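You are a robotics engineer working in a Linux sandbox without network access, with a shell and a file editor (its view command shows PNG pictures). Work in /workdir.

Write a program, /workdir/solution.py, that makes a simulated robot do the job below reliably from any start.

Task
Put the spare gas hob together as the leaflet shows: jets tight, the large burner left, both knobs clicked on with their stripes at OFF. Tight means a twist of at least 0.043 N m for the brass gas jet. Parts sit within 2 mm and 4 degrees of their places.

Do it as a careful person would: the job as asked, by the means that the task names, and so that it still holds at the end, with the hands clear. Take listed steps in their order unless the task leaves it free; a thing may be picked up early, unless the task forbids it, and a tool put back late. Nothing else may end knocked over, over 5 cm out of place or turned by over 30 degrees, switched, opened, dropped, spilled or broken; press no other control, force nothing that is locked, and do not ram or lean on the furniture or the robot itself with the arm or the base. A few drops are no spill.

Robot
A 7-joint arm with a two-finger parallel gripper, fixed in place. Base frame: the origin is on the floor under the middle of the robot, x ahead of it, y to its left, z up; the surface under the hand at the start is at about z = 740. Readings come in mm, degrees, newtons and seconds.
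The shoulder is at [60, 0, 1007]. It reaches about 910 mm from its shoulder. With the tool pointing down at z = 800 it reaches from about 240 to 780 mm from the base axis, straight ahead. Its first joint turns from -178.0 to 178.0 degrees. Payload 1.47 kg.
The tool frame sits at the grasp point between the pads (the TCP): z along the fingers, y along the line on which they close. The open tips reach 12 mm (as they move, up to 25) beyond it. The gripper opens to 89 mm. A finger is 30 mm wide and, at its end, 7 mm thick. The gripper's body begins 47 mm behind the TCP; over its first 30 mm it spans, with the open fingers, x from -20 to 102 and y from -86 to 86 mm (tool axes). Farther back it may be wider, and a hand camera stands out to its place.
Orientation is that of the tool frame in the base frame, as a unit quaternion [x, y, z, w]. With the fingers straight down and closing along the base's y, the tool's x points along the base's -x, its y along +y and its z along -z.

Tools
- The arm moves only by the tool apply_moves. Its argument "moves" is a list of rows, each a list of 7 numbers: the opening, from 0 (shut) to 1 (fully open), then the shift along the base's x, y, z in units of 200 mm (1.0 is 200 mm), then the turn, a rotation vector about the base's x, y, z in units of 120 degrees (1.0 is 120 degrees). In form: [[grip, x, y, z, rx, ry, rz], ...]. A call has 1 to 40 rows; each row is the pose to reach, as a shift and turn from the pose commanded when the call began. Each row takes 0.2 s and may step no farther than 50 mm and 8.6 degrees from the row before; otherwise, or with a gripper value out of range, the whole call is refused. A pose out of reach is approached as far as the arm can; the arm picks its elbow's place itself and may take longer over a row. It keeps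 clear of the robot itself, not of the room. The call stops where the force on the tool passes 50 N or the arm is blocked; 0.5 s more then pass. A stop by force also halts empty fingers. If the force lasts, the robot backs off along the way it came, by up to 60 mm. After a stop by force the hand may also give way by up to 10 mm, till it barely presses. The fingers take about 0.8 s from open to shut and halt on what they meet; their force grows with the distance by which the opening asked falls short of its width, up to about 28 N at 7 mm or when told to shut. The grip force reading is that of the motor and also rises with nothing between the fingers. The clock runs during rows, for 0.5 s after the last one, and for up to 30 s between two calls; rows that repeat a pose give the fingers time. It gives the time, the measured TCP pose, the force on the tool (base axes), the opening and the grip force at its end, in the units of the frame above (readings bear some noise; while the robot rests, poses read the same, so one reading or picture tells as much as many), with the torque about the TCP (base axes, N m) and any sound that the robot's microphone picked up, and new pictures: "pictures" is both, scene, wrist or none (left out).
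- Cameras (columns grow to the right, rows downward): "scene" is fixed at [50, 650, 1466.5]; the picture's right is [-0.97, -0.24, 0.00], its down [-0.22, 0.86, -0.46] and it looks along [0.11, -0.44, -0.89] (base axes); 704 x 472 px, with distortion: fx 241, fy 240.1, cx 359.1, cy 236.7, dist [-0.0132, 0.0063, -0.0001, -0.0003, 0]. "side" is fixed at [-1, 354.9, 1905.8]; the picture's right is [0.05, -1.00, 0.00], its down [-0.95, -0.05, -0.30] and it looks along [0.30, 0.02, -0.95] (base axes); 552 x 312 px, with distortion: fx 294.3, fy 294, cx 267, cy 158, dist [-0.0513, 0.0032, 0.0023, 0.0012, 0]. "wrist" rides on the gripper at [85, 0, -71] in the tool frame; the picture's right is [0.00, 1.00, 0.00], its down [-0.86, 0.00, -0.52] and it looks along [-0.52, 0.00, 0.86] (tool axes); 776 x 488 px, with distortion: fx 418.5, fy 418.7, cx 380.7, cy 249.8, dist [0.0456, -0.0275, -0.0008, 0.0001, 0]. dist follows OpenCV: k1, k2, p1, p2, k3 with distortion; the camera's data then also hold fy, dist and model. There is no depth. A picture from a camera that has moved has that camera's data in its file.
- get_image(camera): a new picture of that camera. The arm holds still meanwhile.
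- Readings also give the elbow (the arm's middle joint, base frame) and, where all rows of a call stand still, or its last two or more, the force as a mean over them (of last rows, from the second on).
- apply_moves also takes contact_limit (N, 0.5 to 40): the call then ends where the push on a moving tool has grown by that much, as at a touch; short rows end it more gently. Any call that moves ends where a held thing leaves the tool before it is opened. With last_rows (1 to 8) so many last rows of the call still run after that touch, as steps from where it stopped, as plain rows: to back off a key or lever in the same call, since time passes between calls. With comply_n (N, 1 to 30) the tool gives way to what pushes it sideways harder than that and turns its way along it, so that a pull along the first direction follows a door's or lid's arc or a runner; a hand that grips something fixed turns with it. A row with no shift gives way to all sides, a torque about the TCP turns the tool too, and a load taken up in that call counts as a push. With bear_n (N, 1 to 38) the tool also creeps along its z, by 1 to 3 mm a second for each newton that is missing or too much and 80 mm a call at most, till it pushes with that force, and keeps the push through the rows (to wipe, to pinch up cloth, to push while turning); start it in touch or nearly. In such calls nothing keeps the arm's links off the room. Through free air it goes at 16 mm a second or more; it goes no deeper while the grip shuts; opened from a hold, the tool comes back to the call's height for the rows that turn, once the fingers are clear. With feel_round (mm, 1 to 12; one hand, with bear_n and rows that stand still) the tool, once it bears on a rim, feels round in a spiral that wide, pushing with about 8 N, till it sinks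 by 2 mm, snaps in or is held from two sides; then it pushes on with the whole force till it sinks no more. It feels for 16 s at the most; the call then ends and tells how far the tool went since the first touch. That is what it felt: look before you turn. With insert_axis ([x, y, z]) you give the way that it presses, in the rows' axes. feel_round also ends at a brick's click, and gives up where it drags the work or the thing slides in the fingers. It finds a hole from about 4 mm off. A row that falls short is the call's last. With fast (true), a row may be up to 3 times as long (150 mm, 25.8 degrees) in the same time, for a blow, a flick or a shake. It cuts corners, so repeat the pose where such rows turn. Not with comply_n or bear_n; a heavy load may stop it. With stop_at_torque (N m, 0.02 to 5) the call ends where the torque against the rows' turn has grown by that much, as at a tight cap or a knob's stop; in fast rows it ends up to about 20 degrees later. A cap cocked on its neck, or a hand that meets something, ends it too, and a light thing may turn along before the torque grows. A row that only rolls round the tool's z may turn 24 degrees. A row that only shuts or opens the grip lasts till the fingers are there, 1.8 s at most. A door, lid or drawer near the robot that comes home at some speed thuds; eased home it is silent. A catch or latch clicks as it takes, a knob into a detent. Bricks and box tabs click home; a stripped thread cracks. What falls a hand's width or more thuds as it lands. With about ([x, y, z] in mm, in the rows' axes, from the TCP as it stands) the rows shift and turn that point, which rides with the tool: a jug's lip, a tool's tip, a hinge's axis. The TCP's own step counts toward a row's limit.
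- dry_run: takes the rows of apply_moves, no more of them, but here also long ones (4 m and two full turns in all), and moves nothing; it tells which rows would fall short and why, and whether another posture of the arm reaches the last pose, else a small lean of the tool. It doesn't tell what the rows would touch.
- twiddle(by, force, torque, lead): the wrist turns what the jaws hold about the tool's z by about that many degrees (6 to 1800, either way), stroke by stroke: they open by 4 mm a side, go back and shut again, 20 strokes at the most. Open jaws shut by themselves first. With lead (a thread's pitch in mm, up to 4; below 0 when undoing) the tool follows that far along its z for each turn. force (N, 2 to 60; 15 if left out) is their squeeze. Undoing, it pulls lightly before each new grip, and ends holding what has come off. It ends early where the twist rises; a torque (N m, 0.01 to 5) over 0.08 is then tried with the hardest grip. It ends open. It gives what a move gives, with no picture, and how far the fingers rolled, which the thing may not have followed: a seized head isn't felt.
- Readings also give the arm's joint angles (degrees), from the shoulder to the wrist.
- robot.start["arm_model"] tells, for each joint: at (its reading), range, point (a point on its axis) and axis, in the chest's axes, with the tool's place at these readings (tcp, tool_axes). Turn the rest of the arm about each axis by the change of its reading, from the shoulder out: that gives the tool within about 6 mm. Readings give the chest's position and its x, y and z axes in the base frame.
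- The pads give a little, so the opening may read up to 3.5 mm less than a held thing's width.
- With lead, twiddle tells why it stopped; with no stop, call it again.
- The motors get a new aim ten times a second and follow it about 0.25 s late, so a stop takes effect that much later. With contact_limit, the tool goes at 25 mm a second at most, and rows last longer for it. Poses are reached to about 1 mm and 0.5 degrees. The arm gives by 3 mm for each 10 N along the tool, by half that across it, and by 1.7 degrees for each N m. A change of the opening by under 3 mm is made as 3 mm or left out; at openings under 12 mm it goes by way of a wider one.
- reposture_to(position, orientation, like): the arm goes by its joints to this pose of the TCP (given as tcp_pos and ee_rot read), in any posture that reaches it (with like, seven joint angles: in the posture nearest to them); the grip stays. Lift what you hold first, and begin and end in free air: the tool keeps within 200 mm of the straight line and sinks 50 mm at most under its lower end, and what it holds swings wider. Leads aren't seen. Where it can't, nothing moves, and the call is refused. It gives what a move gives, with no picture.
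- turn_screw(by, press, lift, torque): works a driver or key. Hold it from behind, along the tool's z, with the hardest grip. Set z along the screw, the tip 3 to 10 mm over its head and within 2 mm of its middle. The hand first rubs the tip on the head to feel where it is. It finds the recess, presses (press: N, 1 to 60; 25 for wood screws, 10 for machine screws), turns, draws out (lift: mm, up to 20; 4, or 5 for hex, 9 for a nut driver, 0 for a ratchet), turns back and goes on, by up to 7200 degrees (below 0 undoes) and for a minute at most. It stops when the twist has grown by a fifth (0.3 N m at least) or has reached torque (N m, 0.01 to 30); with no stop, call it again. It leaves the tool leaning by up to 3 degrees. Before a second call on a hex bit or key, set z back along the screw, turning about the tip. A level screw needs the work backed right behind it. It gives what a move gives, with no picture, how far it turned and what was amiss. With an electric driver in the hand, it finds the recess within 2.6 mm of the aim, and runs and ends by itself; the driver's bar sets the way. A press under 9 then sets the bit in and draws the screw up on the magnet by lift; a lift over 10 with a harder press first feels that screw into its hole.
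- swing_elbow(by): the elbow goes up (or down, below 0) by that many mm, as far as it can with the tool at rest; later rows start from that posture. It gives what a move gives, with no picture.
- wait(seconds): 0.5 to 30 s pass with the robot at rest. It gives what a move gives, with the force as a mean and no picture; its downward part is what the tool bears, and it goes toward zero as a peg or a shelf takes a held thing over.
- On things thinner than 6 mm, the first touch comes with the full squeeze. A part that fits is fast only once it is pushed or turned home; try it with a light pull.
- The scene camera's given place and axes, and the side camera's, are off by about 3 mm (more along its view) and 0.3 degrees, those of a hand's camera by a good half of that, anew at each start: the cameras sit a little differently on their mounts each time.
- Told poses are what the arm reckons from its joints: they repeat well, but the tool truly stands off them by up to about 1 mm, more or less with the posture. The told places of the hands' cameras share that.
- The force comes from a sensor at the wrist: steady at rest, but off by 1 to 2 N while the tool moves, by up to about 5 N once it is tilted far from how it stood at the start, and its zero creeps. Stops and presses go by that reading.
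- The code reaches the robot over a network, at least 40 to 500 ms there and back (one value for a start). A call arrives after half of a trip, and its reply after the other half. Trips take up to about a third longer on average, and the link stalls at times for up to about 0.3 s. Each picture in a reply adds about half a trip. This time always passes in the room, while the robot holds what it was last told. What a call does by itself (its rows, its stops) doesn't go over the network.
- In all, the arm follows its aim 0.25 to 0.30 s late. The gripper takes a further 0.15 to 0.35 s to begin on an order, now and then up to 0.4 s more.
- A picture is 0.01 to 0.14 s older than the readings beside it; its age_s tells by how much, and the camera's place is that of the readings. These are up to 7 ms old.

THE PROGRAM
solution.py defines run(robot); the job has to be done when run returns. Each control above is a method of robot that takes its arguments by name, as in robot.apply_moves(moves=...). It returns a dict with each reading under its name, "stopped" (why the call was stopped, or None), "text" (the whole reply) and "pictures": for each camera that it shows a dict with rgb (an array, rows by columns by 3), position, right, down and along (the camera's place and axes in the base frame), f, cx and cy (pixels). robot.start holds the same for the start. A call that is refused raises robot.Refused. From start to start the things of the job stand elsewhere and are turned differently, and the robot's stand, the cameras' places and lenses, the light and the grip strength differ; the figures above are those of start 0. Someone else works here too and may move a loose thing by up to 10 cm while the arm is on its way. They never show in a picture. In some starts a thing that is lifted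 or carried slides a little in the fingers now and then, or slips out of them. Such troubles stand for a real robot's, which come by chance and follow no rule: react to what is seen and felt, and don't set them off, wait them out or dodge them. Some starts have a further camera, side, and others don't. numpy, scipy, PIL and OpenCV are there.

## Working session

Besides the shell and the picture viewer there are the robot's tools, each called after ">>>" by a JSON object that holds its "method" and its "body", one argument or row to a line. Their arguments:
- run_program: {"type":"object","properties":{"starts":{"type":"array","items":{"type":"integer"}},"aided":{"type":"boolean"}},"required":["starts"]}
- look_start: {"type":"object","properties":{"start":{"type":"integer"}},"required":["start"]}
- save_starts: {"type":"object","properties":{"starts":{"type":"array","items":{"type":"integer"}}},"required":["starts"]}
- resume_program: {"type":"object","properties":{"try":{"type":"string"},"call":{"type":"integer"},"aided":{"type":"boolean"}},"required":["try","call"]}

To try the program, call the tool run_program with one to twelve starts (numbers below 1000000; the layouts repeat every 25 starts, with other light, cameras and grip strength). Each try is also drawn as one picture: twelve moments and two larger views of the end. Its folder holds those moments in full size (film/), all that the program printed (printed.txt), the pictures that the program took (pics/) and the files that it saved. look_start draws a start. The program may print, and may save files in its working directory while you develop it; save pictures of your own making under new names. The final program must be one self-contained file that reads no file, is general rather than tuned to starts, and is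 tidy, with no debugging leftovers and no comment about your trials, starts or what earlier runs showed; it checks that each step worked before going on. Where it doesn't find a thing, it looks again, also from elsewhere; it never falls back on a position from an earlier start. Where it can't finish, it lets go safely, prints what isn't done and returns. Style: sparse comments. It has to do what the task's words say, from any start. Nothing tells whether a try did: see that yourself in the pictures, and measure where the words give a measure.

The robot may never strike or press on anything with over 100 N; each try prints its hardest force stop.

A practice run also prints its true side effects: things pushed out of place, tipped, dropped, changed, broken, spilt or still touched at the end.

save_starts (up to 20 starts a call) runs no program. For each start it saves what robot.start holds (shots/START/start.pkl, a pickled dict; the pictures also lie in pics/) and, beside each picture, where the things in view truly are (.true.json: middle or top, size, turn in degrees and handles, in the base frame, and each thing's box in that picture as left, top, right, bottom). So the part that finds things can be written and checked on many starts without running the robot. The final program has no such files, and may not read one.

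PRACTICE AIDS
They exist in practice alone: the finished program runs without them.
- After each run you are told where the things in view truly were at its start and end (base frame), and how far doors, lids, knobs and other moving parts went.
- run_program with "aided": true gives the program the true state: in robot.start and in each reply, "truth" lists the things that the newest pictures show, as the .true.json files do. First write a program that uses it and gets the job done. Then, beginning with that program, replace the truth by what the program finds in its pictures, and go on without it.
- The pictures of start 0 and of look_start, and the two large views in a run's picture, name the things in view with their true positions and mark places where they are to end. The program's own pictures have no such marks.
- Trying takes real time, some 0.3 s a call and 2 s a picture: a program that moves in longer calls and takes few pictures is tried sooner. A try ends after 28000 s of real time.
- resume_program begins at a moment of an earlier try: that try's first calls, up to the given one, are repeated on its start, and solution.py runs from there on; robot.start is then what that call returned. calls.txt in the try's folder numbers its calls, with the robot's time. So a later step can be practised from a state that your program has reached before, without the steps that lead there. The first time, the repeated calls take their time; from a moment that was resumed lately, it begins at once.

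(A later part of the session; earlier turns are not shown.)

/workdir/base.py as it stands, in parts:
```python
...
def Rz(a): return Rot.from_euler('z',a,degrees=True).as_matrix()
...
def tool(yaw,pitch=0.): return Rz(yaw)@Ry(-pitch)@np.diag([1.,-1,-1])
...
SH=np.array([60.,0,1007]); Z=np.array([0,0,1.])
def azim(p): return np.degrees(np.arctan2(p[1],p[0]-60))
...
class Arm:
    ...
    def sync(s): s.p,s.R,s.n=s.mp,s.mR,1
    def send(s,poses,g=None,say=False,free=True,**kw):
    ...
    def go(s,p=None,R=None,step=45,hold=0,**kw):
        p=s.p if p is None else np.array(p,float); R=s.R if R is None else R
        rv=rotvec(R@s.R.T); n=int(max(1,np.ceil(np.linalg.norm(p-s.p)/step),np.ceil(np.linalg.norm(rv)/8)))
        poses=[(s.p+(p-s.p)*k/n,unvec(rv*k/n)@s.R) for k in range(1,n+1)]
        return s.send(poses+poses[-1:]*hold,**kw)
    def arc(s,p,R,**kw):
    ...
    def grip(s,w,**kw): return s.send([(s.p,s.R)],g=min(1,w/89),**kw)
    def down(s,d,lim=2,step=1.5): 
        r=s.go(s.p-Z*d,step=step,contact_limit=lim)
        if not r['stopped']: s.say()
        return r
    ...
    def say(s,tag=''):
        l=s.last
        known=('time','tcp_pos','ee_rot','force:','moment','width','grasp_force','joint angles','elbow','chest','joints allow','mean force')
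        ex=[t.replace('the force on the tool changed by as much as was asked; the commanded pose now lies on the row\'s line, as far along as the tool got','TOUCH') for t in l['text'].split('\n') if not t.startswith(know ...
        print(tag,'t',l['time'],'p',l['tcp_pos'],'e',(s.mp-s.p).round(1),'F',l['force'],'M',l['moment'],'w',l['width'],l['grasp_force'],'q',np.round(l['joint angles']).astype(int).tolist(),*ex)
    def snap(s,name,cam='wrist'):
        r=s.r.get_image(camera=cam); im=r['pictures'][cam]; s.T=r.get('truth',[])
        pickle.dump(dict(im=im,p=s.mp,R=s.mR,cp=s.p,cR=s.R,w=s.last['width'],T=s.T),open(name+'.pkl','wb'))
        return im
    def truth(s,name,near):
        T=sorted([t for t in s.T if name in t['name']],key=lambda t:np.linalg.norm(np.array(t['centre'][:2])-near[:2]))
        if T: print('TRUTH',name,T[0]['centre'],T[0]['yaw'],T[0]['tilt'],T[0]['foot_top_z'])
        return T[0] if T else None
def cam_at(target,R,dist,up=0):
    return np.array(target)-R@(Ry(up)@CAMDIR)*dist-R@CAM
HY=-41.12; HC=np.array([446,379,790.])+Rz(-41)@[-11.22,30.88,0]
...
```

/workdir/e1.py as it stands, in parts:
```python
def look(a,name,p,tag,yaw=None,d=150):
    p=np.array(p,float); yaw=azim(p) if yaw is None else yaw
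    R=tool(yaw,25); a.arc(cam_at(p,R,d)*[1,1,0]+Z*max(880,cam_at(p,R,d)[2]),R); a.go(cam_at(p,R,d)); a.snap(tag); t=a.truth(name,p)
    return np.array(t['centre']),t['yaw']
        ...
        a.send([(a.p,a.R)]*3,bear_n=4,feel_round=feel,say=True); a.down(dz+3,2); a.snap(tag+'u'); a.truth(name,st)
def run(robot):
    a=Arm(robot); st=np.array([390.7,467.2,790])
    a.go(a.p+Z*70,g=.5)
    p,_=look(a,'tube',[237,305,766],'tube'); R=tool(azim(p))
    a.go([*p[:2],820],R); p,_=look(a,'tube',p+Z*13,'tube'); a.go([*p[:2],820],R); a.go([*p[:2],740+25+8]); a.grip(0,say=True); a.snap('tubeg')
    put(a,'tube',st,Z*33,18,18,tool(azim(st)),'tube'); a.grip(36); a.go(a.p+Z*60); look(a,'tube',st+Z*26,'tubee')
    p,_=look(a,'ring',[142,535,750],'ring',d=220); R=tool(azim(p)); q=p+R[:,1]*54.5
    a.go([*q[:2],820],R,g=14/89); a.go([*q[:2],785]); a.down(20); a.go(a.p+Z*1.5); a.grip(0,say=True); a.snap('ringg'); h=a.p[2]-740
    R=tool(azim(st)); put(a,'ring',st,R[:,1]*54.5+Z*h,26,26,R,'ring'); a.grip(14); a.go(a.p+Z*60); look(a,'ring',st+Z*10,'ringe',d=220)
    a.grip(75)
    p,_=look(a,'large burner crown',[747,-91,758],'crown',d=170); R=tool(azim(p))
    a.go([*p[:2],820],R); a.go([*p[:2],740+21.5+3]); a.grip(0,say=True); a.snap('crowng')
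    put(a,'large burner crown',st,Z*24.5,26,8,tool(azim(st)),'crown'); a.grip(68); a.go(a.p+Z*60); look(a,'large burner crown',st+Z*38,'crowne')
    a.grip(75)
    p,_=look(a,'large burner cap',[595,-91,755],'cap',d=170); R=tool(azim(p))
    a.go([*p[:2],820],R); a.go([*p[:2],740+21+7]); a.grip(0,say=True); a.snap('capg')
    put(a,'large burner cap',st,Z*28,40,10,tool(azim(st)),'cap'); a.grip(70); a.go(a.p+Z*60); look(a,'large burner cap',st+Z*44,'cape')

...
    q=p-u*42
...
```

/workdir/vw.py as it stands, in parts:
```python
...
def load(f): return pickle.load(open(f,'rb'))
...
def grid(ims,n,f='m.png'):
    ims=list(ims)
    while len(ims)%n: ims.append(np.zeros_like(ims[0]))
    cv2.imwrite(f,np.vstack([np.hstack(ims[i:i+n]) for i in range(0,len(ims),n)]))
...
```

>>> {"method": "resume_program", "body": {
  "try": "012_start0",
  "call": 48,
  "aided": true
}}

```text
start 0: the program ran to its end; ended at 254 s after 80 calls; force stops 0; side effects: none; picture: runs/014_start0/film.png
truly, at the start (base frame, mm): spare gas hob middle [446.0, 379.0, 770.0], turned -41.0 degrees; mixing tube middle [379.0, 59.0, 753.0], turned 15.0 degrees; steel drip ring middle [503.0, 19.0, 747.0], turned -51.0 degrees; large burner crown middle [747.0, -91.0, 749.0], turned -121.0 degrees; large burner cap middle [595.0, -91.0, 748.0], turned 120.0 degrees; iron pan support middle [729.0, 128.0, 768.0], turned 43.0 degrees; mixing tube middle [237.0, 305.0, 753.0], turned 19.0 degrees; steel drip ring middle [142.0, 535.0, 747.0], turned 25.0 degrees; small burner crown middle [-55.0, 605.0, 749.0], turned -161.0 degrees; small burner cap middle [84.0, 729.0, 748.0], turned 126.0 degrees; iron pan support middle [293.0, 674.0, 768.0], turned 26.0 degrees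; brass gas jet middle [376.0, 163.0, 747.0], turned -146.0 degrees; black gas knob middle [419.0, 128.0, 753.0], turned -39.0 degrees; brass gas jet middle [333.0, 189.0, 747.0], turned 119.0 degrees; black gas knob middle [132.0, 337.0, 753.0], turned -11.0 degrees
truly, at the end (base frame, mm): spare gas hob middle [446.0, 379.0, 770.0], turned -41.0 degrees; steel drip ring middle [503.0, 19.0, 747.0], turned -51.0 degrees; large burner crown middle [390.0, 467.0, 802.0], turned -56.0 degrees; large burner cap middle [391.0, 467.0, 816.0], turned -177.0 degrees; iron pan support middle [729.0, 128.0, 768.0], turned 43.0 degrees; mixing tube middle [231.0, 216.0, 753.0], turned 19.0 degrees; steel drip ring middle [392.0, 467.0, 797.0], turned -2.0 degrees; small burner crown middle [-55.0, 605.0, 749.0], turned -161.0 degrees; small burner cap middle [84.0, 729.0, 748.0], turned 126.0 degrees; iron pan support middle [293.0, 674.0, 768.0], turned 26.0 degrees; brass gas jet middle [333.0, 189.0, 747.0], turned 119.0 degrees; black gas knob middle [132.0, 337.0, 753.0], turned -11.0 degrees; gas hob leaflet middle [713.0, 520.0, 873.0], turned -45.0 degrees
]
TRUTH tube [231.0, 216.0, 753.0] 19.0 0 [740.0, 766.0]
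 t 154.4 p [390.7, 467.1, 831.9] e [ 0.1 -0.1  0. ] F [-0.4, 0.5, 0.2] M [-0.11, -0.04, 0.01] w 0.0 22.2 q [47, 28, 8, 102, -5, 50, 4] stopped in row 11: TOUCH
TRUTH tube [231.0, 216.0, 753.0] 19.0 0 [740.0, 766.0]
 t 171.8 p [391.8, 464.2, 832.1] e [0. 0. 0.] F [-1.1, 1.8, 3.2] M [-0.02, -0.02, 0.0] w 0.0 23.0 q [47, 28, 8, 102, -5, 50, 3] the tool went since the first touch: [1.1, -3.3, 0.0]
 t 172.7 p [391.7, 463.8, 832.1] e [-0.1 -0.4  0. ] F [-0.3, 1.3, 0.6] M [-0.08, -0.06, 0.01] w 0.0 22.8 q [47, 28, 8, 102, -5, 50, 3] stopped in row 2: TOUCH
TRUTH tube [231.0, 216.0, 753.0] 19.0 0 [740.0, 766.0]
TRUTH tube [231.0, 216.0, 753.0] 19.0 0 [740.0, 766.0]
TRUTH ring [142.0, 535.0, 747.0] 25.0 0 [740.0, 755.0]
 t 185.8 p [196.0, 526.9, 769.2] e [0.1 0.1 0. ] F [-0.4, 0.4, 0.3] M [-0.08, -0.05, 0.01] w 14.0 0.1 q [59, 32, 18, 111, -15, 40, 4] stopped in row 13: TOUCH
 t 187.8 p [196.0, 526.7, 770.5] e [ 0.1 -0.1 -0.1] F [-0.4, 0.8, -0.2] M [-0.08, -0.04, -0.01] w 3.2 25.1 q [59, 31, 18, 111, -15, 40, 4]
TRUTH ring [392.0, 467.0, 828.0] -2.0 0 [820.0, 836.0]
 t 197.6 p [435.6, 436.1, 820.7] e [0.4 0.4 0. ] F [-0.4, 0.5, 0.6] M [-0.07, -0.07, 0.01] w 3.2 25.0 q [40, 30, 10, 101, -7, 49, -1] stopped in row 22: TOUCH
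TRUTH ring [392.0, 467.0, 798.0] -2.0 0 [790.0, 805.0]
TRUTH ring [392.0, 467.0, 797.0] -2.0 0 [790.0, 805.0]
TRUTH large burner crown [747.0, -91.0, 749.0] -121.0 0 [740.0, 758.0]
 t 215.7 p [746.7, -91.5, 764.3] e [-0.2 -0.4 -0.1] F [-0.6, 0.6, -0.4] M [-0.11, -0.09, 0.0] w 57.2 27.7 q [-4, 60, -7, 59, 7, 61, -3]
TRUTH large burner crown [391.0, 467.0, 829.0] -58.0 1 [819.0, 839.0]
 t 226.2 p [391.2, 467.2, 829.7] e [ 0.3 -0.   0.2] F [-0.7, 0.7, -0.9] M [-0.1, -0.1, 0.0] w 57.2 28.2 q [44, 29, 12, 102, -8, 50, 5]
TRUTH large burner crown [391.0, 467.0, 815.0] -58.0 1 [805.0, 824.0]
TRUTH large burner crown [390.0, 467.0, 802.0] -56.0 0 [793.0, 811.0]
TRUTH large burner cap [595.0, -91.0, 748.0] 120.0 0 [740.0, 755.0]
 t 240.7 p [595.2, -91.0, 767.9] e [ 0.1 -0.  -0.2] F [-0.5, 0.7, 0.2] M [-0.11, -0.08, 0.0] w 59.6 27.6 q [4, 31, -14, 111, 12, 39, -8]
TRUTH large burner cap [391.0, 467.0, 841.0] -176.0 0 [834.0, 849.0]
 t 249.6 p [390.9, 467.6, 844.9] e [ 0.2  0.3 -0. ] F [-0.6, 0.7, -1.8] M [-0.11, -0.1, 0.0] w 59.6 27.4 q [46, 27, 10, 101, -6, 52, 4]
TRUTH large burner cap [391.0, 467.0, 825.0] -176.0 0 [817.0, 832.0]
TRUTH large burner cap [391.0, 467.0, 816.0] -177.0 0 [808.0, 823.0]
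```

```bash
cd /workdir
python3 - <<'E'
s=open('e1.py').read()
s=s.replace("a.go([*p[:2],820],R); a.go([*p[:2],740+25+8]); a.grip(0,say=True)","a.go([*p[:2],820],R); p,_=look(a,'tube',p+Z*13,'tube'); a.go([*p[:2],820],R); a.go([*p[:2],740+25+8]); a.grip(0,say=True)")
s+='''
    a.go(a.p+Z*50,g=.3)
    p,y=look(a,'support',[293,674,770],'sup',d=230); y=azim(p)+(y-azim(p)+45)%90-45; u=Rz(y)@[1,0,0]; R=tool(y)
    print('y',y,azim(p))
    q=p-u*42
    a.go([*q[:2],850],R); a.snap('supa'); a.go([*q[:2],796+25-11]); a.last=robot.wait(seconds=.5); a.say(); a.grip(0,say=True); a.snap('supg')
    a.go(a.p+Z*20,step=5); a.last=robot.wait(seconds=.5); a.say(); a.snap('supl'); a.truth('support',p)
    a.go(a.p+Z*50,step=10); R=tool(HY+90); off=-Rz(HY+90)@[42,0,0]+Z*70
    a.go(a.p+Z*50,step=10); a.arc(st+off+Z*70,R); a.snap('suph0'); a.go(st+off+Z*18,step=10); a.snap('suph'); a.truth('support',st)
    a.down(22,2); a.snap('supt'); a.truth('support',st); a.grip(24); a.go(a.p+Z*60); look(a,'support',st+Z*30,'supe',d=230)
'''
open('e1.py','w').write(s)
E
cat base.py e1.py > solution.py
```

```text
(no output)
```

>>> {"method": "resume_program", "body": {
  "try": "012_start0",
  "call": 48,
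  "aided": true
}}

```text
start 0: the program ran to its end; ended at 291 s after 113 calls; force stops 0; side effects: none; picture: runs/015_start0/film.png
truly, at the start (base frame, mm): spare gas hob middle [446.0, 379.0, 770.0], turned -41.0 degrees; mixing tube middle [379.0, 59.0, 753.0], turned 15.0 degrees; steel drip ring middle [503.0, 19.0, 747.0], turned -51.0 degrees; large burner crown middle [747.0, -91.0, 749.0], turned -121.0 degrees; large burner cap middle [595.0, -91.0, 748.0], turned 120.0 degrees; iron pan support middle [729.0, 128.0, 768.0], turned 43.0 degrees; mixing tube middle [237.0, 305.0, 753.0], turned 19.0 degrees; steel drip ring middle [142.0, 535.0, 747.0], turned 25.0 degrees; small burner crown middle [-55.0, 605.0, 749.0], turned -161.0 degrees; small burner cap middle [84.0, 729.0, 748.0], turned 126.0 degrees; iron pan support middle [293.0, 674.0, 768.0], turned 26.0 degrees; brass gas jet middle [376.0, 163.0, 747.0], turned -146.0 degrees; black gas knob middle [419.0, 128.0, 753.0], turned -39.0 degrees; brass gas jet middle [333.0, 189.0, 747.0], turned 119.0 degrees; black gas knob middle [132.0, 337.0, 753.0], turned -11.0 degrees
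truly, at the end (base frame, mm): spare gas hob middle [446.0, 379.0, 770.0], turned -41.0 degrees; mixing tube middle [379.0, 59.0, 753.0], turned 15.0 degrees; steel drip ring middle [503.0, 19.0, 747.0], turned -51.0 degrees; large burner crown middle [391.0, 467.0, 817.0], turned -58.0 degrees; large burner cap middle [391.0, 467.0, 828.0], turned -176.0 degrees; iron pan support middle [729.0, 128.0, 768.0], turned 43.0 degrees; mixing tube middle [391.0, 467.0, 803.0], turned 11.0 degrees; steel drip ring middle [391.0, 467.0, 797.0], turned -1.0 degrees; small burner crown middle [-55.0, 605.0, 749.0], turned -161.0 degrees; small burner cap middle [84.0, 729.0, 748.0], turned 126.0 degrees; iron pan support middle [391.0, 467.0, 818.0], turned 49.0 degrees; black gas knob middle [419.0, 128.0, 753.0], turned -39.0 degrees; brass gas jet middle [333.0, 189.0, 747.0], turned 119.0 degrees; black gas knob middle [132.0, 337.0, 753.0], turned -11.0 degrees; gas hob leaflet middle [713.0, 520.0, 873.0], turned -45.0 degrees
27, 101, 19, 51, -19] the tool went since the first touch: [0.5, 0.3, -23.8] stopped in row 3: it sank and bears again, or is held from two sides; the commanded pose is now the measured one
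 t 209.3 p [436.0, 436.6, 820.5] e [0. 0. 0.] F [-0.6, 0.0, 0.4] M [-0.05, -0.1, 0.01] w 3.2 26.2 q [72, 33, -27, 101, 19, 51, -19] stopped in row 3: TOUCH
TRUTH ring [391.0, 467.0, 798.0] -1.0 1 [790.0, 807.0]
TRUTH ring [391.0, 467.0, 797.0] -1.0 0 [790.0, 805.0]
TRUTH large burner crown [747.0, -91.0, 749.0] -121.0 0 [740.0, 758.0]
 t 225.2 p [746.9, -91.0, 764.7] e [-0.1  0.   0.2] F [-0.6, 0.6, 0.0] M [-0.1, -0.09, 0.0] w 57.6 28.0 q [9, 65, -33, 58, 32, 66, -13]
TRUTH large burner crown [390.0, 468.0, 829.0] -58.0 0 [820.0, 839.0]
 t 234.3 p [390.4, 467.1, 832.8] e [-0.2 -0.3  0. ] F [-0.8, 0.8, 0.1] M [-0.11, -0.11, 0.0] w 57.6 27.7 q [75, 30, -24, 102, 15, 51, -10] stopped in row 10: TOUCH
TRUTH large burner crown [391.0, 467.0, 817.0] -58.0 0 [808.0, 827.0]
TRUTH large burner crown [391.0, 467.0, 817.0] -58.0 0 [808.0, 826.0]
TRUTH large burner cap [595.0, -91.0, 748.0] 120.0 0 [740.0, 755.0]
 t 248.9 p [595.2, -90.2, 768.0] e [0.1 0.7 0.1] F [-0.7, 0.4, -0.3] M [-0.07, -0.12, 0.01] w 59.6 27.4 q [25, 37, -38, 110, 32, 44, -22]
TRUTH large burner cap [391.0, 467.0, 842.0] -176.0 0 [834.0, 849.0]
 t 259.3 p [391.5, 467.6, 848.3] e [0.7 0.4 0. ] F [-0.7, 0.3, -0.4] M [-0.01, -0.11, 0.01] w 59.6 27.0 q [73, 28, -21, 101, 12, 53, -8] stopped in row 12: TOUCH
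TRUTH large burner cap [391.0, 467.0, 828.0] -176.0 0 [820.0, 836.0]
TRUTH large burner cap [391.0, 467.0, 828.0] -176.0 0 [820.0, 835.0]
TRUTH support [293.0, 674.0, 768.0] 26.0 0 [740.0, 796.0]
y 26.0 70.92986900102832
 t 272.6 p [254.2, 656.4, 810.7] e [-0.8  0.6  0.5] F [-0.7, 0.8, 0.0] M [-0.11, -0.09, 0.0] w 26.4 0.1 q [84, 55, -20, 62, 18, 66, 40]
 t 274.8 p [254.4, 656.1, 810.7] e [-0.6  0.3  0.5] F [-0.6, -0.5, 1.4] M [-0.11, -0.12, -0.04] w 8.0 27.7 q [84, 56, -20, 62, 18, 66, 40]
 t 277.3 p [254.7, 655.4, 829.7] e [-0.2 -0.3 -0.3] F [-0.6, 0.5, -4.3] M [-0.14, 0.07, 0.0] w 8.0 27.3 q [84, 54, -20, 61, 17, 68, 40]
TRUTH support [293.0, 674.0, 787.0] 26.0 0 [759.0, 815.0]
TRUTH support [391.0, 467.0, 835.0] 48.0 0 [806.0, 863.0]
 t 286.9 p [362.7, 435.1, 866.5] e [-0.3 -0.4  0. ] F [-1.1, 0.1, -4.6] M [-0.19, -0.07, 0.01] w 8.0 28.1 q [78, 20, -25, 111, 10, 51, 0] stopped in row 9: TOUCH
TRUTH support [391.0, 467.0, 824.0] 48.0 0 [796.0, 852.0]
TRUTH support [391.0, 467.0, 818.0] 49.0 0 [790.0, 846.0]
```

```bash
cd /workdir; cut -c1-200 runs/015_start0/printed.txt | head -14; python3 -c "
from vw import *
d='runs/015_start0/'
grid([cv2.resize(load(f'{d}{n}.pkl')['im']['rgb'][...,::-1],None,fx=.66,fy=.66,interpolation=cv2.INTER_AREA) for n in ['tubeg','tubeh','tubee','ringg','ringh','ringe','crownh','caph','cape','supg','suph','supe']],3,'m.png')
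"
```

```text
TRUTH tube [233.0, 256.0, 753.0] 19.0 0 [740.0, 766.0]
TRUTH tube [231.0, 216.0, 753.0] 19.0 0 [740.0, 766.0]
 t 152.3 p [231.1, 216.2, 773.3] e [-0.   0.2  0.3] F [-0.2, 0.4, -0.4] M [-0.08, -0.03, 0.01] w 25.6 28.0 q [116, -30, -76, 164, -54, 37, 34]
TRUTH tube [391.0, 467.0, 825.0] 17.0 0 [812.0, 838.0]
 t 160.7 p [390.9, 467.8, 838.1] e [0.2 0.6 0. ] F [-0.5, 0.1, -0.6] M [-0.01, -0.07, 0.01] w 25.6 28.0 q [84, 33, -34, 100, 22, 54, -14] stopped in row 7: TOUCH
TRUTH tube [391.0, 468.0, 818.0] 17.0 0 [805.0, 831.0]
 t 179.8 p [389.4, 466.1, 823.1] e [0. 0. 0.] F [0.4, -1.8, 5.0] M [-0.09, -0.1, -0.01] w 25.2 28.0 q [82, 33, -32, 103, 21, 50, -14] the tool went since the first touch: [-1.6, -1.6, 0.0]
 t 180.8 p [389.5, 466.1, 823.2] e [0.1 0.  0. ] F [0.3, -0.8, 1.9] M [-0.11, -0.09, -0.01] w 25.2 28.2 q [82, 33, -31, 102, 21, 50, -14] stopped in row 2: TOUCH
TRUTH tube [390.0, 467.0, 803.0] 12.0 1 [790.0, 816.0]
TRUTH tube [390.0, 467.0, 803.0] 11.0 0 [790.0, 816.0]
TRUTH ring [142.0, 535.0, 747.0] 25.0 0 [740.0, 755.0]
 t 193.6 p [195.6, 527.1, 769.2] e [-0.3  0.3  0. ] F [-0.5, 0.4, 0.1] M [-0.06, -0.08, 0.0] w 14.4 0.0 q [92, 32, -17, 111, 14, 40, -15] stopped in row 13: TOUCH
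 t 195.6 p [195.5, 527.1, 770.6] e [-0.3  0.3 -0. ] F [-0.6, 0.9, 0.2] M [-0.06, -0.11, -0.01] w 3.2 25.2 q [92, 31, -17, 111, 14, 40, -15]
TRUTH ring [391.0, 467.0, 827.0] -2.0 0 [819.0, 836.0]
```

View /workdir/m.png

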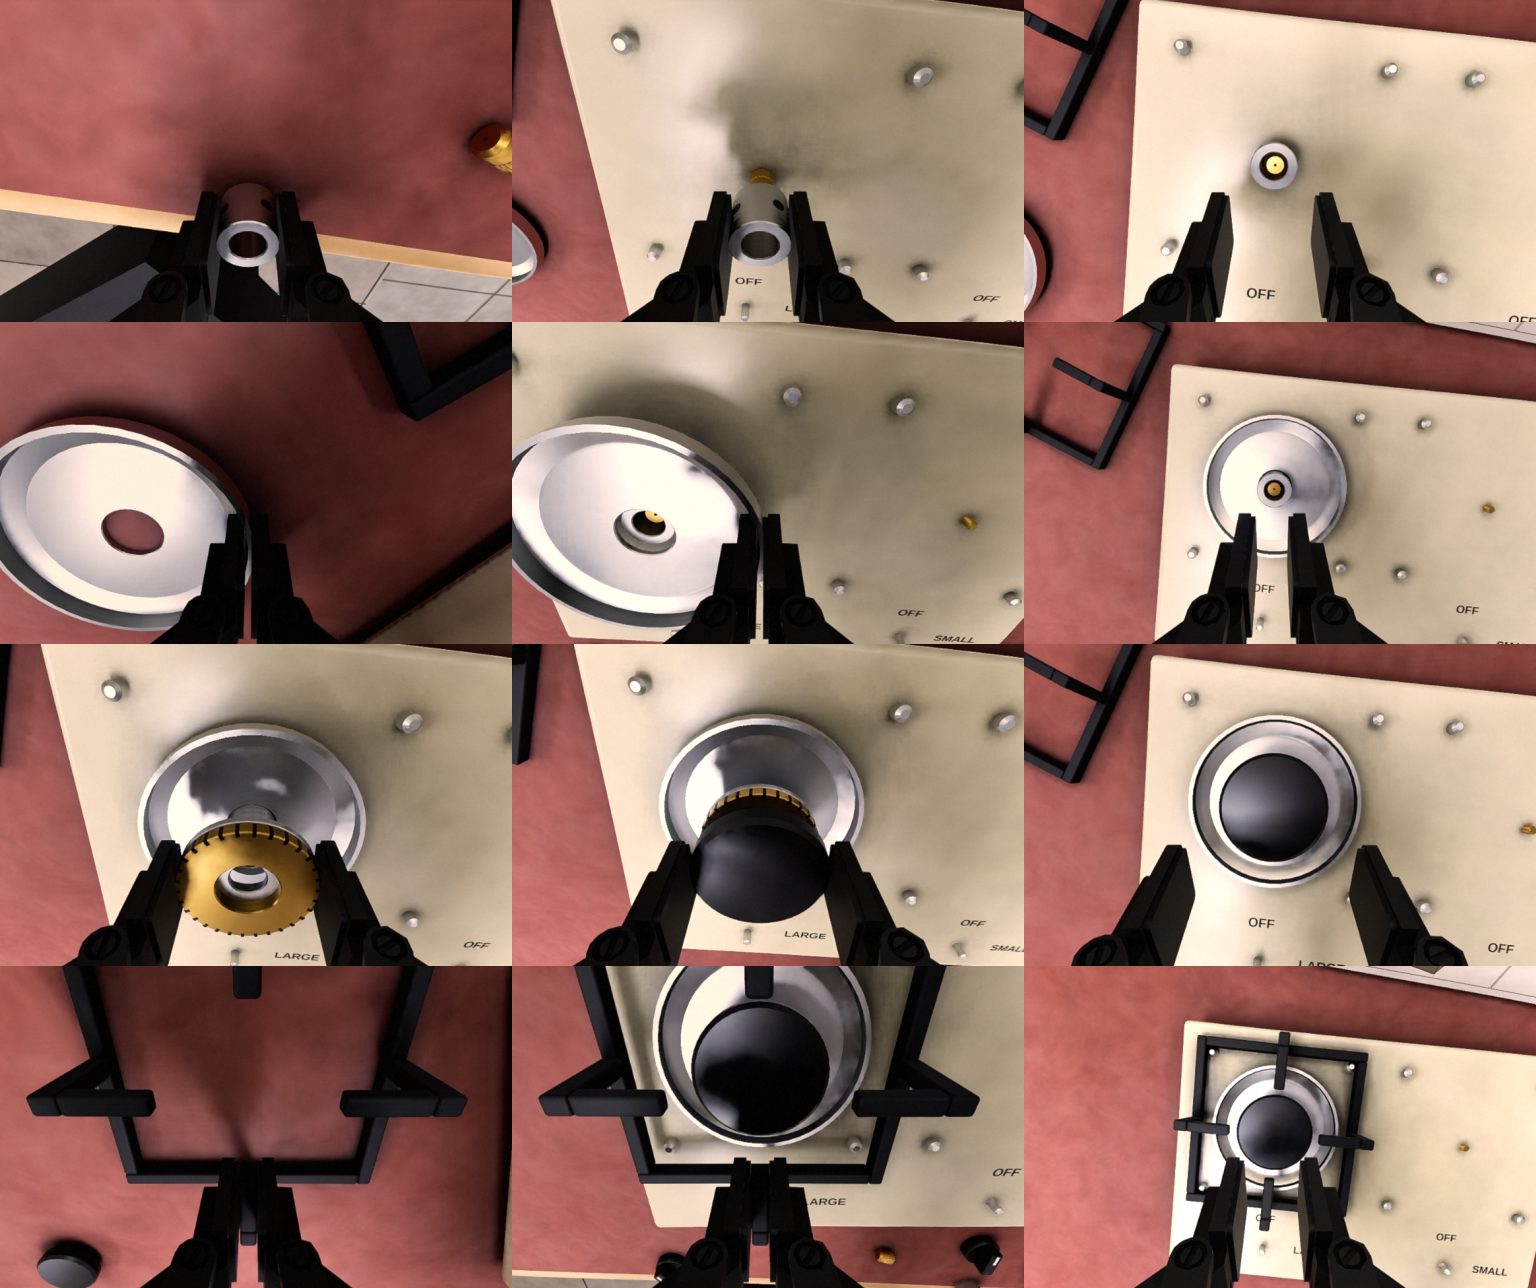

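```bash
cd /workdir
python3 - <<'E'
s=open('e1.py').read()
s=s[:s.index('def run')]+'''
def run(robot):
    a=Arm(robot); st=np.array([390.7,467.2,790]); sp=st+Rz(HY)@[0,-118,0]
    a.go(a.p+Z*30,g=.3)
    p,y=look(a,'knob',[132,337,760],'knob'); y+=90; R=tool(y)
    a.go([*p[:2],820],R); a.snap('knoba'); a.go([*p[:2],795]); a.down(25); a.go(a.p+Z*2); a.grip(0,say=True); a.snap('knobg'); h=a.p[2]-740
    a.go(a.p+Z*100); R=tool(HY+90); a.arc(sp+Z*(h+40),R); a.go(sp+Z*(h+15)); a.snap('knobh'); a.truth('knob',sp)
    a.down(16); a.snap('knobt'); a.truth('knob',sp)
    a.send([(a.p,a.R)]*3,bear_n=4,feel_round=2,say=True); a.snap('knobu'); a.truth('knob',sp)
    for f in (8,15,22,30):
        a.down(12,f,1); a.snap('knobv'); a.truth('knob',sp)
    a.go(a.p+Z*4,step=1,contact_limit=4,say=True)
    a.grip(24); a.go(a.p+Z*60); look(a,'knob',sp+Z*30,'knobe')
'''
open('e1.py','w').write(s)
E
cat base.py e1.py > solution.py; tail -3 runs/015_start0/calls.txt
```

```text
159 290.5 s apply_moves
160 291.3 s apply_moves
161 291.4 s get_image
```

>>> {"method": "resume_program", "body": {
  "try": "015_start0",
  "call": 160,
  "aided": true
}}

```text
start 0: the program ran to its end; ended at 333 s after 33 calls; force stops 0; side effects: none; picture: runs/016_start0/film.png
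truly, at the start (base frame, mm): spare gas hob middle [446.0, 379.0, 770.0], turned -41.0 degrees; mixing tube middle [379.0, 59.0, 753.0], turned 15.0 degrees; steel drip ring middle [503.0, 19.0, 747.0], turned -51.0 degrees; large burner crown middle [747.0, -91.0, 749.0], turned -121.0 degrees; large burner cap middle [595.0, -91.0, 748.0], turned 120.0 degrees; iron pan support middle [729.0, 128.0, 768.0], turned 43.0 degrees; mixing tube middle [237.0, 305.0, 753.0], turned 19.0 degrees; steel drip ring middle [142.0, 535.0, 747.0], turned 25.0 degrees; small burner crown middle [-55.0, 605.0, 749.0], turned -161.0 degrees; small burner cap middle [84.0, 729.0, 748.0], turned 126.0 degrees; iron pan support middle [293.0, 674.0, 768.0], turned 26.0 degrees; brass gas jet middle [376.0, 163.0, 747.0], turned -146.0 degrees; black gas knob middle [419.0, 128.0, 753.0], turned -39.0 degrees; brass gas jet middle [333.0, 189.0, 747.0], turned 119.0 degrees; black gas knob middle [132.0, 337.0, 753.0], turned -11.0 degrees
truly, at the end (base frame, mm): spare gas hob middle [446.0, 379.0, 770.0], turned -41.0 degrees; steel drip ring middle [503.0, 19.0, 747.0], turned -51.0 degrees; large burner crown middle [391.0, 467.0, 817.0], turned -58.0 degrees; large burner cap middle [391.0, 467.0, 828.0], turned -176.0 degrees; iron pan support middle [729.0, 128.0, 768.0], turned 43.0 degrees; mixing tube middle [391.0, 467.0, 803.0], turned 11.0 degrees; steel drip ring middle [391.0, 467.0, 797.0], turned -1.0 degrees; small burner crown middle [-55.0, 605.0, 749.0], turned -161.0 degrees; small burner cap middle [84.0, 729.0, 748.0], turned 126.0 degrees; iron pan support middle [391.0, 467.0, 818.0], turned 49.0 degrees; black gas knob middle [419.0, 128.0, 753.0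], turned -39.0 degrees; brass gas jet middle [333.0, 189.0, 747.0], turned 119.0 degrees; black gas knob middle [313.0, 378.0, 805.0], turned -41.0 degrees; gas hob leaflet middle [713.0, 520.0, 873.0], turned -45.0 degrees
TRUTH knob [132.0, 337.0, 753.0] -11.0 0 [740.0, 767.0]
 t 301.9 p [132.1, 337.0, 776.8] e [0. 0. 0.] F [-0.4, 0.2, -0.3] M [-0.03, -0.05, 0.0] w 26.8 0.1 q [95, 0, -17, 155, 0, 25, 0] stopped in row 15: TOUCH
 t 304.0 p [132.1, 337.4, 778.9] e [0.  0.3 0.1] F [-0.8, 0.5, -0.6] M [-0.06, -0.11, -0.01] w 12.0 28.1 q [95, 0, -17, 155, -1, 26, 0]
TRUTH knob [313.0, 378.0, 818.0] -41.0 0 [805.0, 832.0]
 t 309.6 p [312.9, 378.2, 835.9] e [-0.3 -0.1  0. ] F [-0.7, 0.3, -0.2] M [-0.06, -0.16, -0.01] w 12.0 27.9 q [83, 9, -27, 130, 6, 41, 2] stopped in row 7: TOUCH
TRUTH knob [313.0, 378.0, 811.0] -41.0 0 [797.0, 824.0]
 t 316.3 p [313.5, 377.1, 832.2] e [0. 0. 0.] F [-0.9, 0.6, 1.1] M [-0.01, -0.07, -0.01] w 12.0 27.7 q [82, 9, -26, 131, 7, 40, 1] the tool went since the first touch: [0.1, -1.3, 0.2] stopped in row 3: it sank and bears again, or is held from two sides; the commanded pose is now the measured one
TRUTH knob [313.0, 377.0, 807.0] -41.0 1 [793.0, 821.0]
 t 318.1 p [313.8, 377.4, 832.2] e [0.3 0.3 0. ] F [-0.8, 0.2, 1.2] M [-0.08, -0.09, -0.01] w 12.0 27.9 q [82, 10, -26, 131, 7, 40, 2] stopped in row 6: TOUCH
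TRUTH knob [314.0, 378.0, 807.0] -41.0 1 [793.0, 821.0]
 t 320.5 p [313.9, 377.7, 832.1] e [0.4 0.6 0. ] F [-0.6, -0.1, 1.8] M [-0.08, -0.07, -0.01] w 12.0 27.9 q [82, 10, -26, 131, 7, 40, 2] stopped in row 9: TOUCH
TRUTH knob [314.0, 378.0, 807.0] -41.0 1 [793.0, 821.0]
 t 323.6 p [313.6, 377.7, 830.8] e [0.1 0.6 0. ] F [1.0, 2.7, -1.0] M [-0.26, 0.02, -0.01] w 12.0 28.0 q [81, 10, -26, 131, 7, 40, 2] heard: snap stopped in row 12: TOUCH
TRUTH knob [313.0, 378.0, 805.0] -41.0 0 [792.0, 819.0]
 t 326.7 p [313.6, 377.6, 830.8] e [0.1 0.2 6. ] F [-7.6, -7.4, 25.5] M [-0.38, 0.11, -0.02] w 12.0 27.9 q [81, 10, -25, 131, 7, 40, 1]
TRUTH knob [313.0, 378.0, 805.0] -41.0 0 [792.0, 819.0]
 t 328.2 p [313.6, 377.6, 830.7] e [0.  0.2 1.3] F [-5.5, -4.1, 17.0] M [-0.26, 0.04, -0.03] w 12.0 27.7 q [81, 10, -25, 131, 7, 40, 1]
TRUTH knob [313.0, 378.0, 805.0] -41.0 0 [792.0, 819.0]
```

```bash
cd /workdir
cat >> base.py <<'E'
def slack(p,R):
    d=p-R[:,2]*246.8-SH; a=d@R[:,2]
    return 648-np.hypot(a,np.linalg.norm(d-a*R[:,2])-76)
def view(t,dist,yaw=None,pitch=25):
    yaw=azim(t) if yaw is None else yaw
    for k in range(pitch,56,5):
        R=tool(yaw,k); p=cam_at(t,R,dist)
        if slack(p,R)>15: break
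    return p,R
def home(a,az):
    p=Rz(az)@[400,0,1000]+[60,0,0]
    a.last=a.r.reposture_to(position=p.tolist(),orientation=Rot.from_matrix(tool(az)).as_quat().tolist(),like=[float(az),0,0,115,0,65,0]); a.sync()
E
cat > e2.py <<'E'
def run(robot):
    a=Arm(robot)
    T=list(robot.start['truth'])
    hob=[t for t in T if t['name']=='spare gas hob'][0]
    hy=hob['yaw']; c=np.array([*hob['centre'][:2],790.])+Rz(hy)@[-11.2,30.9,0]
    W=lambda *v: c+Rz(hy)@np.array(v,float)
    home(a,azim(a.p)); a.say()
    a.arc(*view(W(0,-130,0),340,hy+90),g=0); a.snap('s0')
    for i,(x,y,rel,pitch,d) in enumerate([(20,-70,-75,25,230),(20,-70,0,25,200),(20,-70,0,0,190),(20,-70,75,25,230)]):
        p,R=view(W(x,y,0),d,hy+90+rel,pitch); a.arc(p,R); a.snap(f'c{i}')
    for i,(x,y) in enumerate([(-300,-220),(-420,-20),(300,-220),(420,-20)]):
        p,R=view(W(x,y,-50),350); 
        if i==2: a.arc(*view(W(0,-200,0),300))
        a.arc(p,R); a.snap(f's{i+1}')
    T=[t for t in T if 'hob' not in t['name']]
    T.sort(key=lambda t:azim(t['centre']))
    for i,t in enumerate(T):
        q=np.array([*t['centre'][:2],t['foot_top_z'][1]])
        d=230 if 'support' in t['name'] else 200 if 'ring' in t['name'] else 170
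        p,R=view(q,d)
        a.arc(p*[1,1,0]+Z*max(p[2],880),R,g=.5); a.go(p); a.snap(f'p{i}'); a.go(p*[1,1,0]+Z*max(p[2],880))
    print([ (t['centre'],(Rz(-hy)@(np.array(t['centre'])-c)).round(),t['yaw']-hy) for t in robot.get_image(camera='scene')['truth'] if 'leaflet' in t['name']])
E
cat base.py e2.py > solution.py
```

```text
(no output)
```

>>> {"method": "run_program", "body": {
  "starts": [1,3,10,13],
  "aided": true
}}

```text
start 1: the program ran to its end; ended at 100 s after 77 calls; force stops 0; side effects: none; picture: runs/017_start1/film.png
truly, at the start (base frame, mm): spare gas hob middle [424.0, 423.0, 770.0], turned -45.0 degrees; mixing tube middle [257.0, 330.0, 753.0], turned -179.0 degrees; steel drip ring middle [566.0, 147.0, 747.0], turned -39.0 degrees; large burner crown middle [670.0, -52.0, 749.0], turned -146.0 degrees; large burner cap middle [589.0, -1.0, 748.0], turned -32.0 degrees; iron pan support middle [752.0, 221.0, 768.0], turned -32.0 degrees; mixing tube middle [13.0, 651.0, 753.0], turned -105.0 degrees; steel drip ring middle [95.0, 584.0, 747.0], turned -45.0 degrees; small burner crown middle [-58.0, 665.0, 749.0], turned -144.0 degrees; small burner cap middle [25.0, 486.0, 748.0], turned -44.0 degrees; iron pan support middle [207.0, 728.0, 768.0], turned 13.0 degrees; brass gas jet middle [308.0, 304.0, 747.0], turned 24.0 degrees; black gas knob middle [370.0, 196.0, 753.0], turned 120.0 degrees; brass gas jet middle [432.0, 195.0, 747.0], turned -134.0 degrees; black gas knob middle [139.0, 406.0, 753.0], turned 143.0 degrees
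truly, at the end (base frame, mm): spare gas hob middle [424.0, 423.0, 770.0], turned -45.0 degrees; mixing tube middle [257.0, 330.0, 753.0], turned -179.0 degrees; steel drip ring middle [566.0, 147.0, 747.0], turned -39.0 degrees; large burner crown middle [670.0, -52.0, 749.0], turned -146.0 degrees; large burner cap middle [589.0, -1.0, 748.0], turned -32.0 degrees; iron pan support middle [752.0, 221.0, 768.0], turned -32.0 degrees; mixing tube middle [13.0, 651.0, 753.0], turned -105.0 degrees; steel drip ring middle [95.0, 584.0, 747.0], turned -45.0 degrees; small burner crown middle [-58.0, 665.0, 749.0], turned -144.0 degrees; small burner cap middle [25.0, 486.0, 748.0], turned -44.0 degrees; iron pan support middle [207.0, 728.0, 768.0], turned 13.0 degrees; brass gas jet middle [308.0, 304.0, 747.0], turned 24.0 degrees; black gas knob middle [370.0, 196.0, 753.0], turned 120.0 degrees; brass gas jet middle [432.0, 195.0, 747.0], turned -134.0 degrees; black gas knob middle [139.0, 406.0, 753.0], turned 143.0 degrees
 t 3.6 p [457.8, 41.3, 999.4] e [0. 0. 0.] F [0.3, 0.2, 0.1] M [-0.03, 0.06, 0.0] w 88.9 0.1 q [6, -14, 0, 127, 0, 68, 0]
[]

start 3: the program ran to its end; ended at 83 s after 77 calls; force stops 0; side effects: none; picture: runs/017_start3/film.png
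truly, at the start (base frame, mm): spare gas hob middle [723.0, 84.0, 770.0], turned -86.0 degrees; mixing tube middle [443.0, -69.0, 753.0], turned -12.0 degrees; steel drip ring middle [491.0, -257.0, 747.0], turned 131.0 degrees; large burner crown middle [781.0, -407.0, 749.0], turned -142.0 degrees; large burner cap middle [560.0, -486.0, 748.0], turned -79.0 degrees; iron pan support middle [685.0, -225.0, 768.0], turned -98.0 degrees; mixing tube middle [552.0, 120.0, 753.0], turned 37.0 degrees; steel drip ring middle [552.0, 391.0, 747.0], turned -80.0 degrees; small burner crown middle [591.0, 524.0, 749.0], turned 53.0 degrees; small burner cap middle [503.0, 547.0, 748.0], turned 23.0 degrees; iron pan support middle [736.0, 446.0, 768.0], turned 80.0 degrees; brass gas jet middle [501.0, -41.0, 747.0], turned 94.0 degrees; black gas knob middle [538.0, -95.0, 753.0], turned -77.0 degrees; brass gas jet middle [508.0, 49.0, 747.0], turned -141.0 degrees; black gas knob middle [504.0, 227.0, 753.0], turned -4.0 degrees
truly, at the end (base frame, mm): spare gas hob middle [723.0, 84.0, 770.0], turned -86.0 degrees; mixing tube middle [443.0, -69.0, 753.0], turned -12.0 degrees; steel drip ring middle [491.0, -257.0, 747.0], turned 131.0 degrees; large burner crown middle [781.0, -407.0, 749.0], turned -142.0 degrees; large burner cap middle [560.0, -486.0, 748.0], turned -79.0 degrees; iron pan support middle [685.0, -225.0, 768.0], turned -98.0 degrees; mixing tube middle [552.0, 120.0, 753.0], turned 37.0 degrees; steel drip ring middle [552.0, 391.0, 747.0], turned -80.0 degrees; small burner crown middle [591.0, 524.0, 749.0], turned 53.0 degrees; small burner cap middle [503.0, 547.0, 748.0], turned 23.0 degrees; iron pan support middle [736.0, 446.0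, 768.0], turned 80.0 degrees; brass gas jet middle [501.0, -41.0, 747.0], turned 94.0 degrees; black gas knob middle [538.0, -95.0, 753.0], turned -77.0 degrees; brass gas jet middle [508.0, 49.0, 747.0], turned -141.0 degrees; black gas knob middle [504.0, 227.0, 753.0], turned -4.0 degrees
 t 3.7 p [401.1, 209.1, 1000.5] e [0. 0. 0.] F [-0.1, 0.0, -0.1] M [0.01, -0.01, 0.0] w 88.8 0.1 q [29, -14, 3, 126, 1, 68, -1]
[]

start 10: the program ran to its end; ended at 89 s after 77 calls; force stops 0; side effects: none; picture: runs/017_start10/film.png
truly, at the start (base frame, mm): spare gas hob middle [479.0, -387.0, 770.0], turned -135.0 degrees; mixing tube middle [258.0, -543.0, 753.0], turned -123.0 degrees; steel drip ring middle [143.0, -453.0, 747.0], turned 111.0 degrees; large burner crown middle [179.0, -781.0, 749.0], turned 135.0 degrees; large burner cap middle [15.0, -619.0, 748.0], turned 61.0 degrees; iron pan support middle [312.0, -696.0, 768.0], turned -32.0 degrees; mixing tube middle [705.0, -254.0, 753.0], turned -5.0 degrees; steel drip ring middle [552.0, -58.0, 747.0], turned -135.0 degrees; small burner crown middle [637.0, 13.0, 749.0], turned -168.0 degrees; small burner cap middle [696.0, 125.0, 748.0], turned 150.0 degrees; iron pan support middle [792.0, -118.0, 768.0], turned -17.0 degrees; brass gas jet middle [225.0, -279.0, 747.0], turned 1.0 degrees; black gas knob middle [266.0, -359.0, 753.0], turned -158.0 degrees; brass gas jet middle [315.0, -295.0, 747.0], turned -63.0 degrees; black gas knob middle [343.0, -230.0, 753.0], turned 41.0 degrees
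truly, at the end (base frame, mm): spare gas hob middle [479.0, -387.0, 770.0], turned -135.0 degrees; mixing tube middle [258.0, -543.0, 753.0], turned -123.0 degrees; steel drip ring middle [143.0, -453.0, 747.0], turned 111.0 degrees; large burner crown middle [179.0, -781.0, 749.0], turned 135.0 degrees; large burner cap middle [15.0, -619.0, 748.0], turned 61.0 degrees; iron pan support middle [312.0, -696.0, 768.0], turned -32.0 degrees; mixing tube middle [705.0, -254.0, 753.0], turned -5.0 degrees; steel drip ring middle [552.0, -58.0, 747.0], turned -135.0 degrees; small burner crown middle [637.0, 13.0, 749.0], turned -168.0 degrees; small burner cap middle [696.0, 125.0, 748.0], turned 150.0 degrees; iron pan support middle [792.0, -118.0, 768.0], turned -17.0 degrees; brass gas jet middle [225.0, -279.0, 747.0], turned 1.0 degrees; black gas knob middle [266.0, -359.0, 753.0], turned -158.0 degrees; brass gas jet middle [315.0, -295.0, 747.0], turned -63.0 degrees; black gas knob middle [343.0, -230.0, 753.0], turned 41.0 degrees
 t 3.5 p [455.7, 56.8, 999.7] e [0. 0. 0.] F [0.0, -0.3, 0.3] M [0.05, 0.01, 0.0] w 88.8 0.1 q [8, -14, 0, 126, 0, 68, 0]
 t 58.3 p [210.4, -254.3, 880.2] e [0. 0. 0.] F [0.3, -0.2, 0.3] M [0.05, 0.06, -0.01] w 44.4 0.2 q [-78, -52, 31, 178, 45, 31, -28] out of reach, approached as far as the arm can: row 1 (row 1: the arm would meet the robot's body; short by 29.0 mm and 0.0 degrees)
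[]

start 13: the program ran to its end; ended at 105 s after 77 calls; force stops 0; side effects: none; picture: runs/017_start13/film.png
truly, at the start (base frame, mm): spare gas hob middle [652.0, 7.0, 770.0], turned -90.0 degrees; mixing tube middle [476.0, 76.0, 753.0], turned 67.0 degrees; steel drip ring middle [525.0, -283.0, 747.0], turned 113.0 degrees; large burner crown middle [722.0, -491.0, 749.0], turned 73.0 degrees; large burner cap middle [509.0, -418.0, 748.0], turned -29.0 degrees; iron pan support middle [724.0, -311.0, 768.0], turned -177.0 degrees; mixing tube middle [497.0, -27.0, 753.0], turned -49.0 degrees; steel drip ring middle [452.0, 310.0, 747.0], turned 161.0 degrees; small burner crown middle [688.0, 256.0, 749.0], turned -90.0 degrees; small burner cap middle [566.0, 282.0, 748.0], turned 171.0 degrees; iron pan support middle [797.0, 427.0, 768.0], turned 29.0 degrees; brass gas jet middle [426.0, 121.0, 747.0], turned 172.0 degrees; black gas knob middle [490.0, -97.0, 753.0], turned 12.0 degrees; brass gas jet middle [491.0, 189.0, 747.0], turned -176.0 degrees; black gas knob middle [423.0, 196.0, 753.0], turned -125.0 degrees
truly, at the end (base frame, mm): spare gas hob middle [652.0, 7.0, 770.0], turned -90.0 degrees; mixing tube middle [476.0, 76.0, 753.0], turned 67.0 degrees; steel drip ring middle [525.0, -283.0, 747.0], turned 113.0 degrees; large burner crown middle [722.0, -491.0, 749.0], turned 73.0 degrees; large burner cap middle [509.0, -418.0, 748.0], turned -29.0 degrees; iron pan support middle [724.0, -311.0, 768.0], turned -177.0 degrees; mixing tube middle [497.0, -27.0, 753.0], turned -49.0 degrees; steel drip ring middle [452.0, 310.0, 747.0], turned 161.0 degrees; small burner crown middle [688.0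, 256.0, 749.0], turned -90.0 degrees; small burner cap middle [566.0, 282.0, 748.0], turned 171.0 degrees; iron pan support middle [797.0, 427.0, 768.0], turned 29.0 degrees; brass gas jet middle [426.0, 121.0, 747.0], turned 172.0 degrees; black gas knob middle [490.0, -97.0, 753.0], turned 12.0 degrees; brass gas jet middle [491.0, 189.0, 747.0], turned -176.0 degrees; black gas knob middle [423.0, 196.0, 753.0], turned -125.0 degrees
0.0] M [0.02, 0.02, 0.0] w 88.7 0.1 q [-22, -14, 0, 127, 0, 68, 0]
 t 42.4 p [641.3, -456.9, 879.7] e [0. 0. 0.] F [0.2, 0.5, -0.2] M [-0.09, 0.02, -0.04] w 44.8 0.2 q [-175, -80, 91, 75, 94, 70, -34] out of reach, approached as far as the arm can: row 5 (row 5: joint 1 at its end (1 is at the shoulder); short by 22.0 mm and 1.0 degrees)
 t 43.5 p [642.1, -456.8, 879.7] e [0. 0. 0.] F [0.2, 0.5, -0.3] M [-0.07, 0.01, -0.02] w 44.8 0.1 q [-175, -80, 91, 74, 94, 70, -34] out of reach, approached as far as the arm can: row 1 (row 1: joint 1 at its end (1 is at the shoulder); short by 39.0 mm and 0.0 degrees)
 t 45.1 p [642.0, -456.8, 879.7] e [0. 0. 0.] F [0.2, 0.5, -0.3] M [-0.08, 0.01, -0.02] w 44.8 0.0 q [-175, -80, 91, 74, 94, 70, -34] out of reach, approached as far as the arm can: row 1 (row 1: joint 1 at its end (1 is at the shoulder); short by 30.0 mm and 0.0 degrees)
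 t 70.1 p [406.6, 106.3, 880.0] e [0. 0. 0.] F [0.0, 0.3, -0.4] M [-0.03, -0.01, -0.01] w 44.8 0.1 q [-60, -103, 71, 161, 97, 94, -54] out of reach, approached as far as the arm can: row 2 (row 2: the arm would meet the robot's body; short by 9.0 mm and 1.0 degrees)
 t 71.2 p [406.3, 106.6, 880.1] e [0. 0. 0.] F [0.1, 0.3, -0.4] M [-0.02, -0.01, -0.01] w 44.8 0.1 q [-60, -102, 71, 161, 97, 94, -54] out of reach, approached as far as the arm can: row 1 (row 1: the arm would meet the robot's body; short by 29.0 mm and 0.0 degrees)
 t 72.8 p [406.3, 106.5, 880.1] e [0. 0. 0.] F [0.1, 0.4, -0.3] M [-0.05, 0.0, -0.01] w 44.8 0.1 q [-60, -102, 71, 161, 97, 94, -54] out of reach, approached as far as the arm can: row 1 (row 1: the arm would meet the robot's body; short by 9.0 mm and 0.0 degrees)
 t 84.9 p [405.8, 181.6, 880.1] e [0. 0. 0.] F [-0.1, 0.4, -0.3] M [-0.05, -0.03, -0.02] w 44.8 0.1 q [-59, -113, 70, 156, 104, 105, -52] out of reach, approached as far as the arm can: row 2 (row 2: the arm would meet the robot's body; short by 8.0 mm and 1.0 degrees)
 t 85.9 p [406.3, 181.8, 879.2] e [0. 0. 0.] F [-0.1, 0.4, -0.2] M [-0.06, -0.02, -0.01] w 44.8 0.0 q [-59, -113, 70, 156, 104, 105, -52] out of reach, approached as far as the arm can: row 1 (row 1: the arm would meet the robot's body; short by 21.0 mm and 0.0 degrees)
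 t 87.5 p [406.3, 181.8, 879.2] e [0. 0. 0.] F [-0.1, 0.4, -0.2] M [-0.06, -0.02, -0.01] w 44.8 0.0 q [-59, -113, 70, 156, 104, 105, -52] out of reach, approached as far as the arm can: row 1 (row 1: the arm would meet the robot's body; short by 9.0 mm and 0.0 degrees)
[]
```

```bash
cd /workdir
python3 -c "
from vw import *
o=[]
for s in (1,3,10,13):
  o+=[cv2.resize(load(f'runs/017_start{s}/{n}.pkl')['im']['rgb'][...,::-1],None,fx=.5,fy=.5,interpolation=cv2.INTER_AREA) for n in ['s0','s1','s2','s4']]
grid(o,4)
import glob
from base import *
for s in (1,3,10,13):
  for f in glob.glob(f'runs/017_start{s}/*.pkl'):
    T=load(f)['T']; L=[t for t in T if 'leaf' in t['name']]; H=[t for t in T if 'spare' in t['name']]
    if L and H: print(s,(Rz(-H[0]['yaw'])@(np.array(L[0]['centre'])-H[0]['centre'])+[11,-31,0]).round(),L[0]['yaw']-H[0]['yaw']); break
"
```

```text
1 [ 14. 277. 103.] -2.0
3 [ 62. 253. 103.] -6.0
10 [ -5. 260. 103.] -4.0
13 [-77. 269. 103.] 0.0
```

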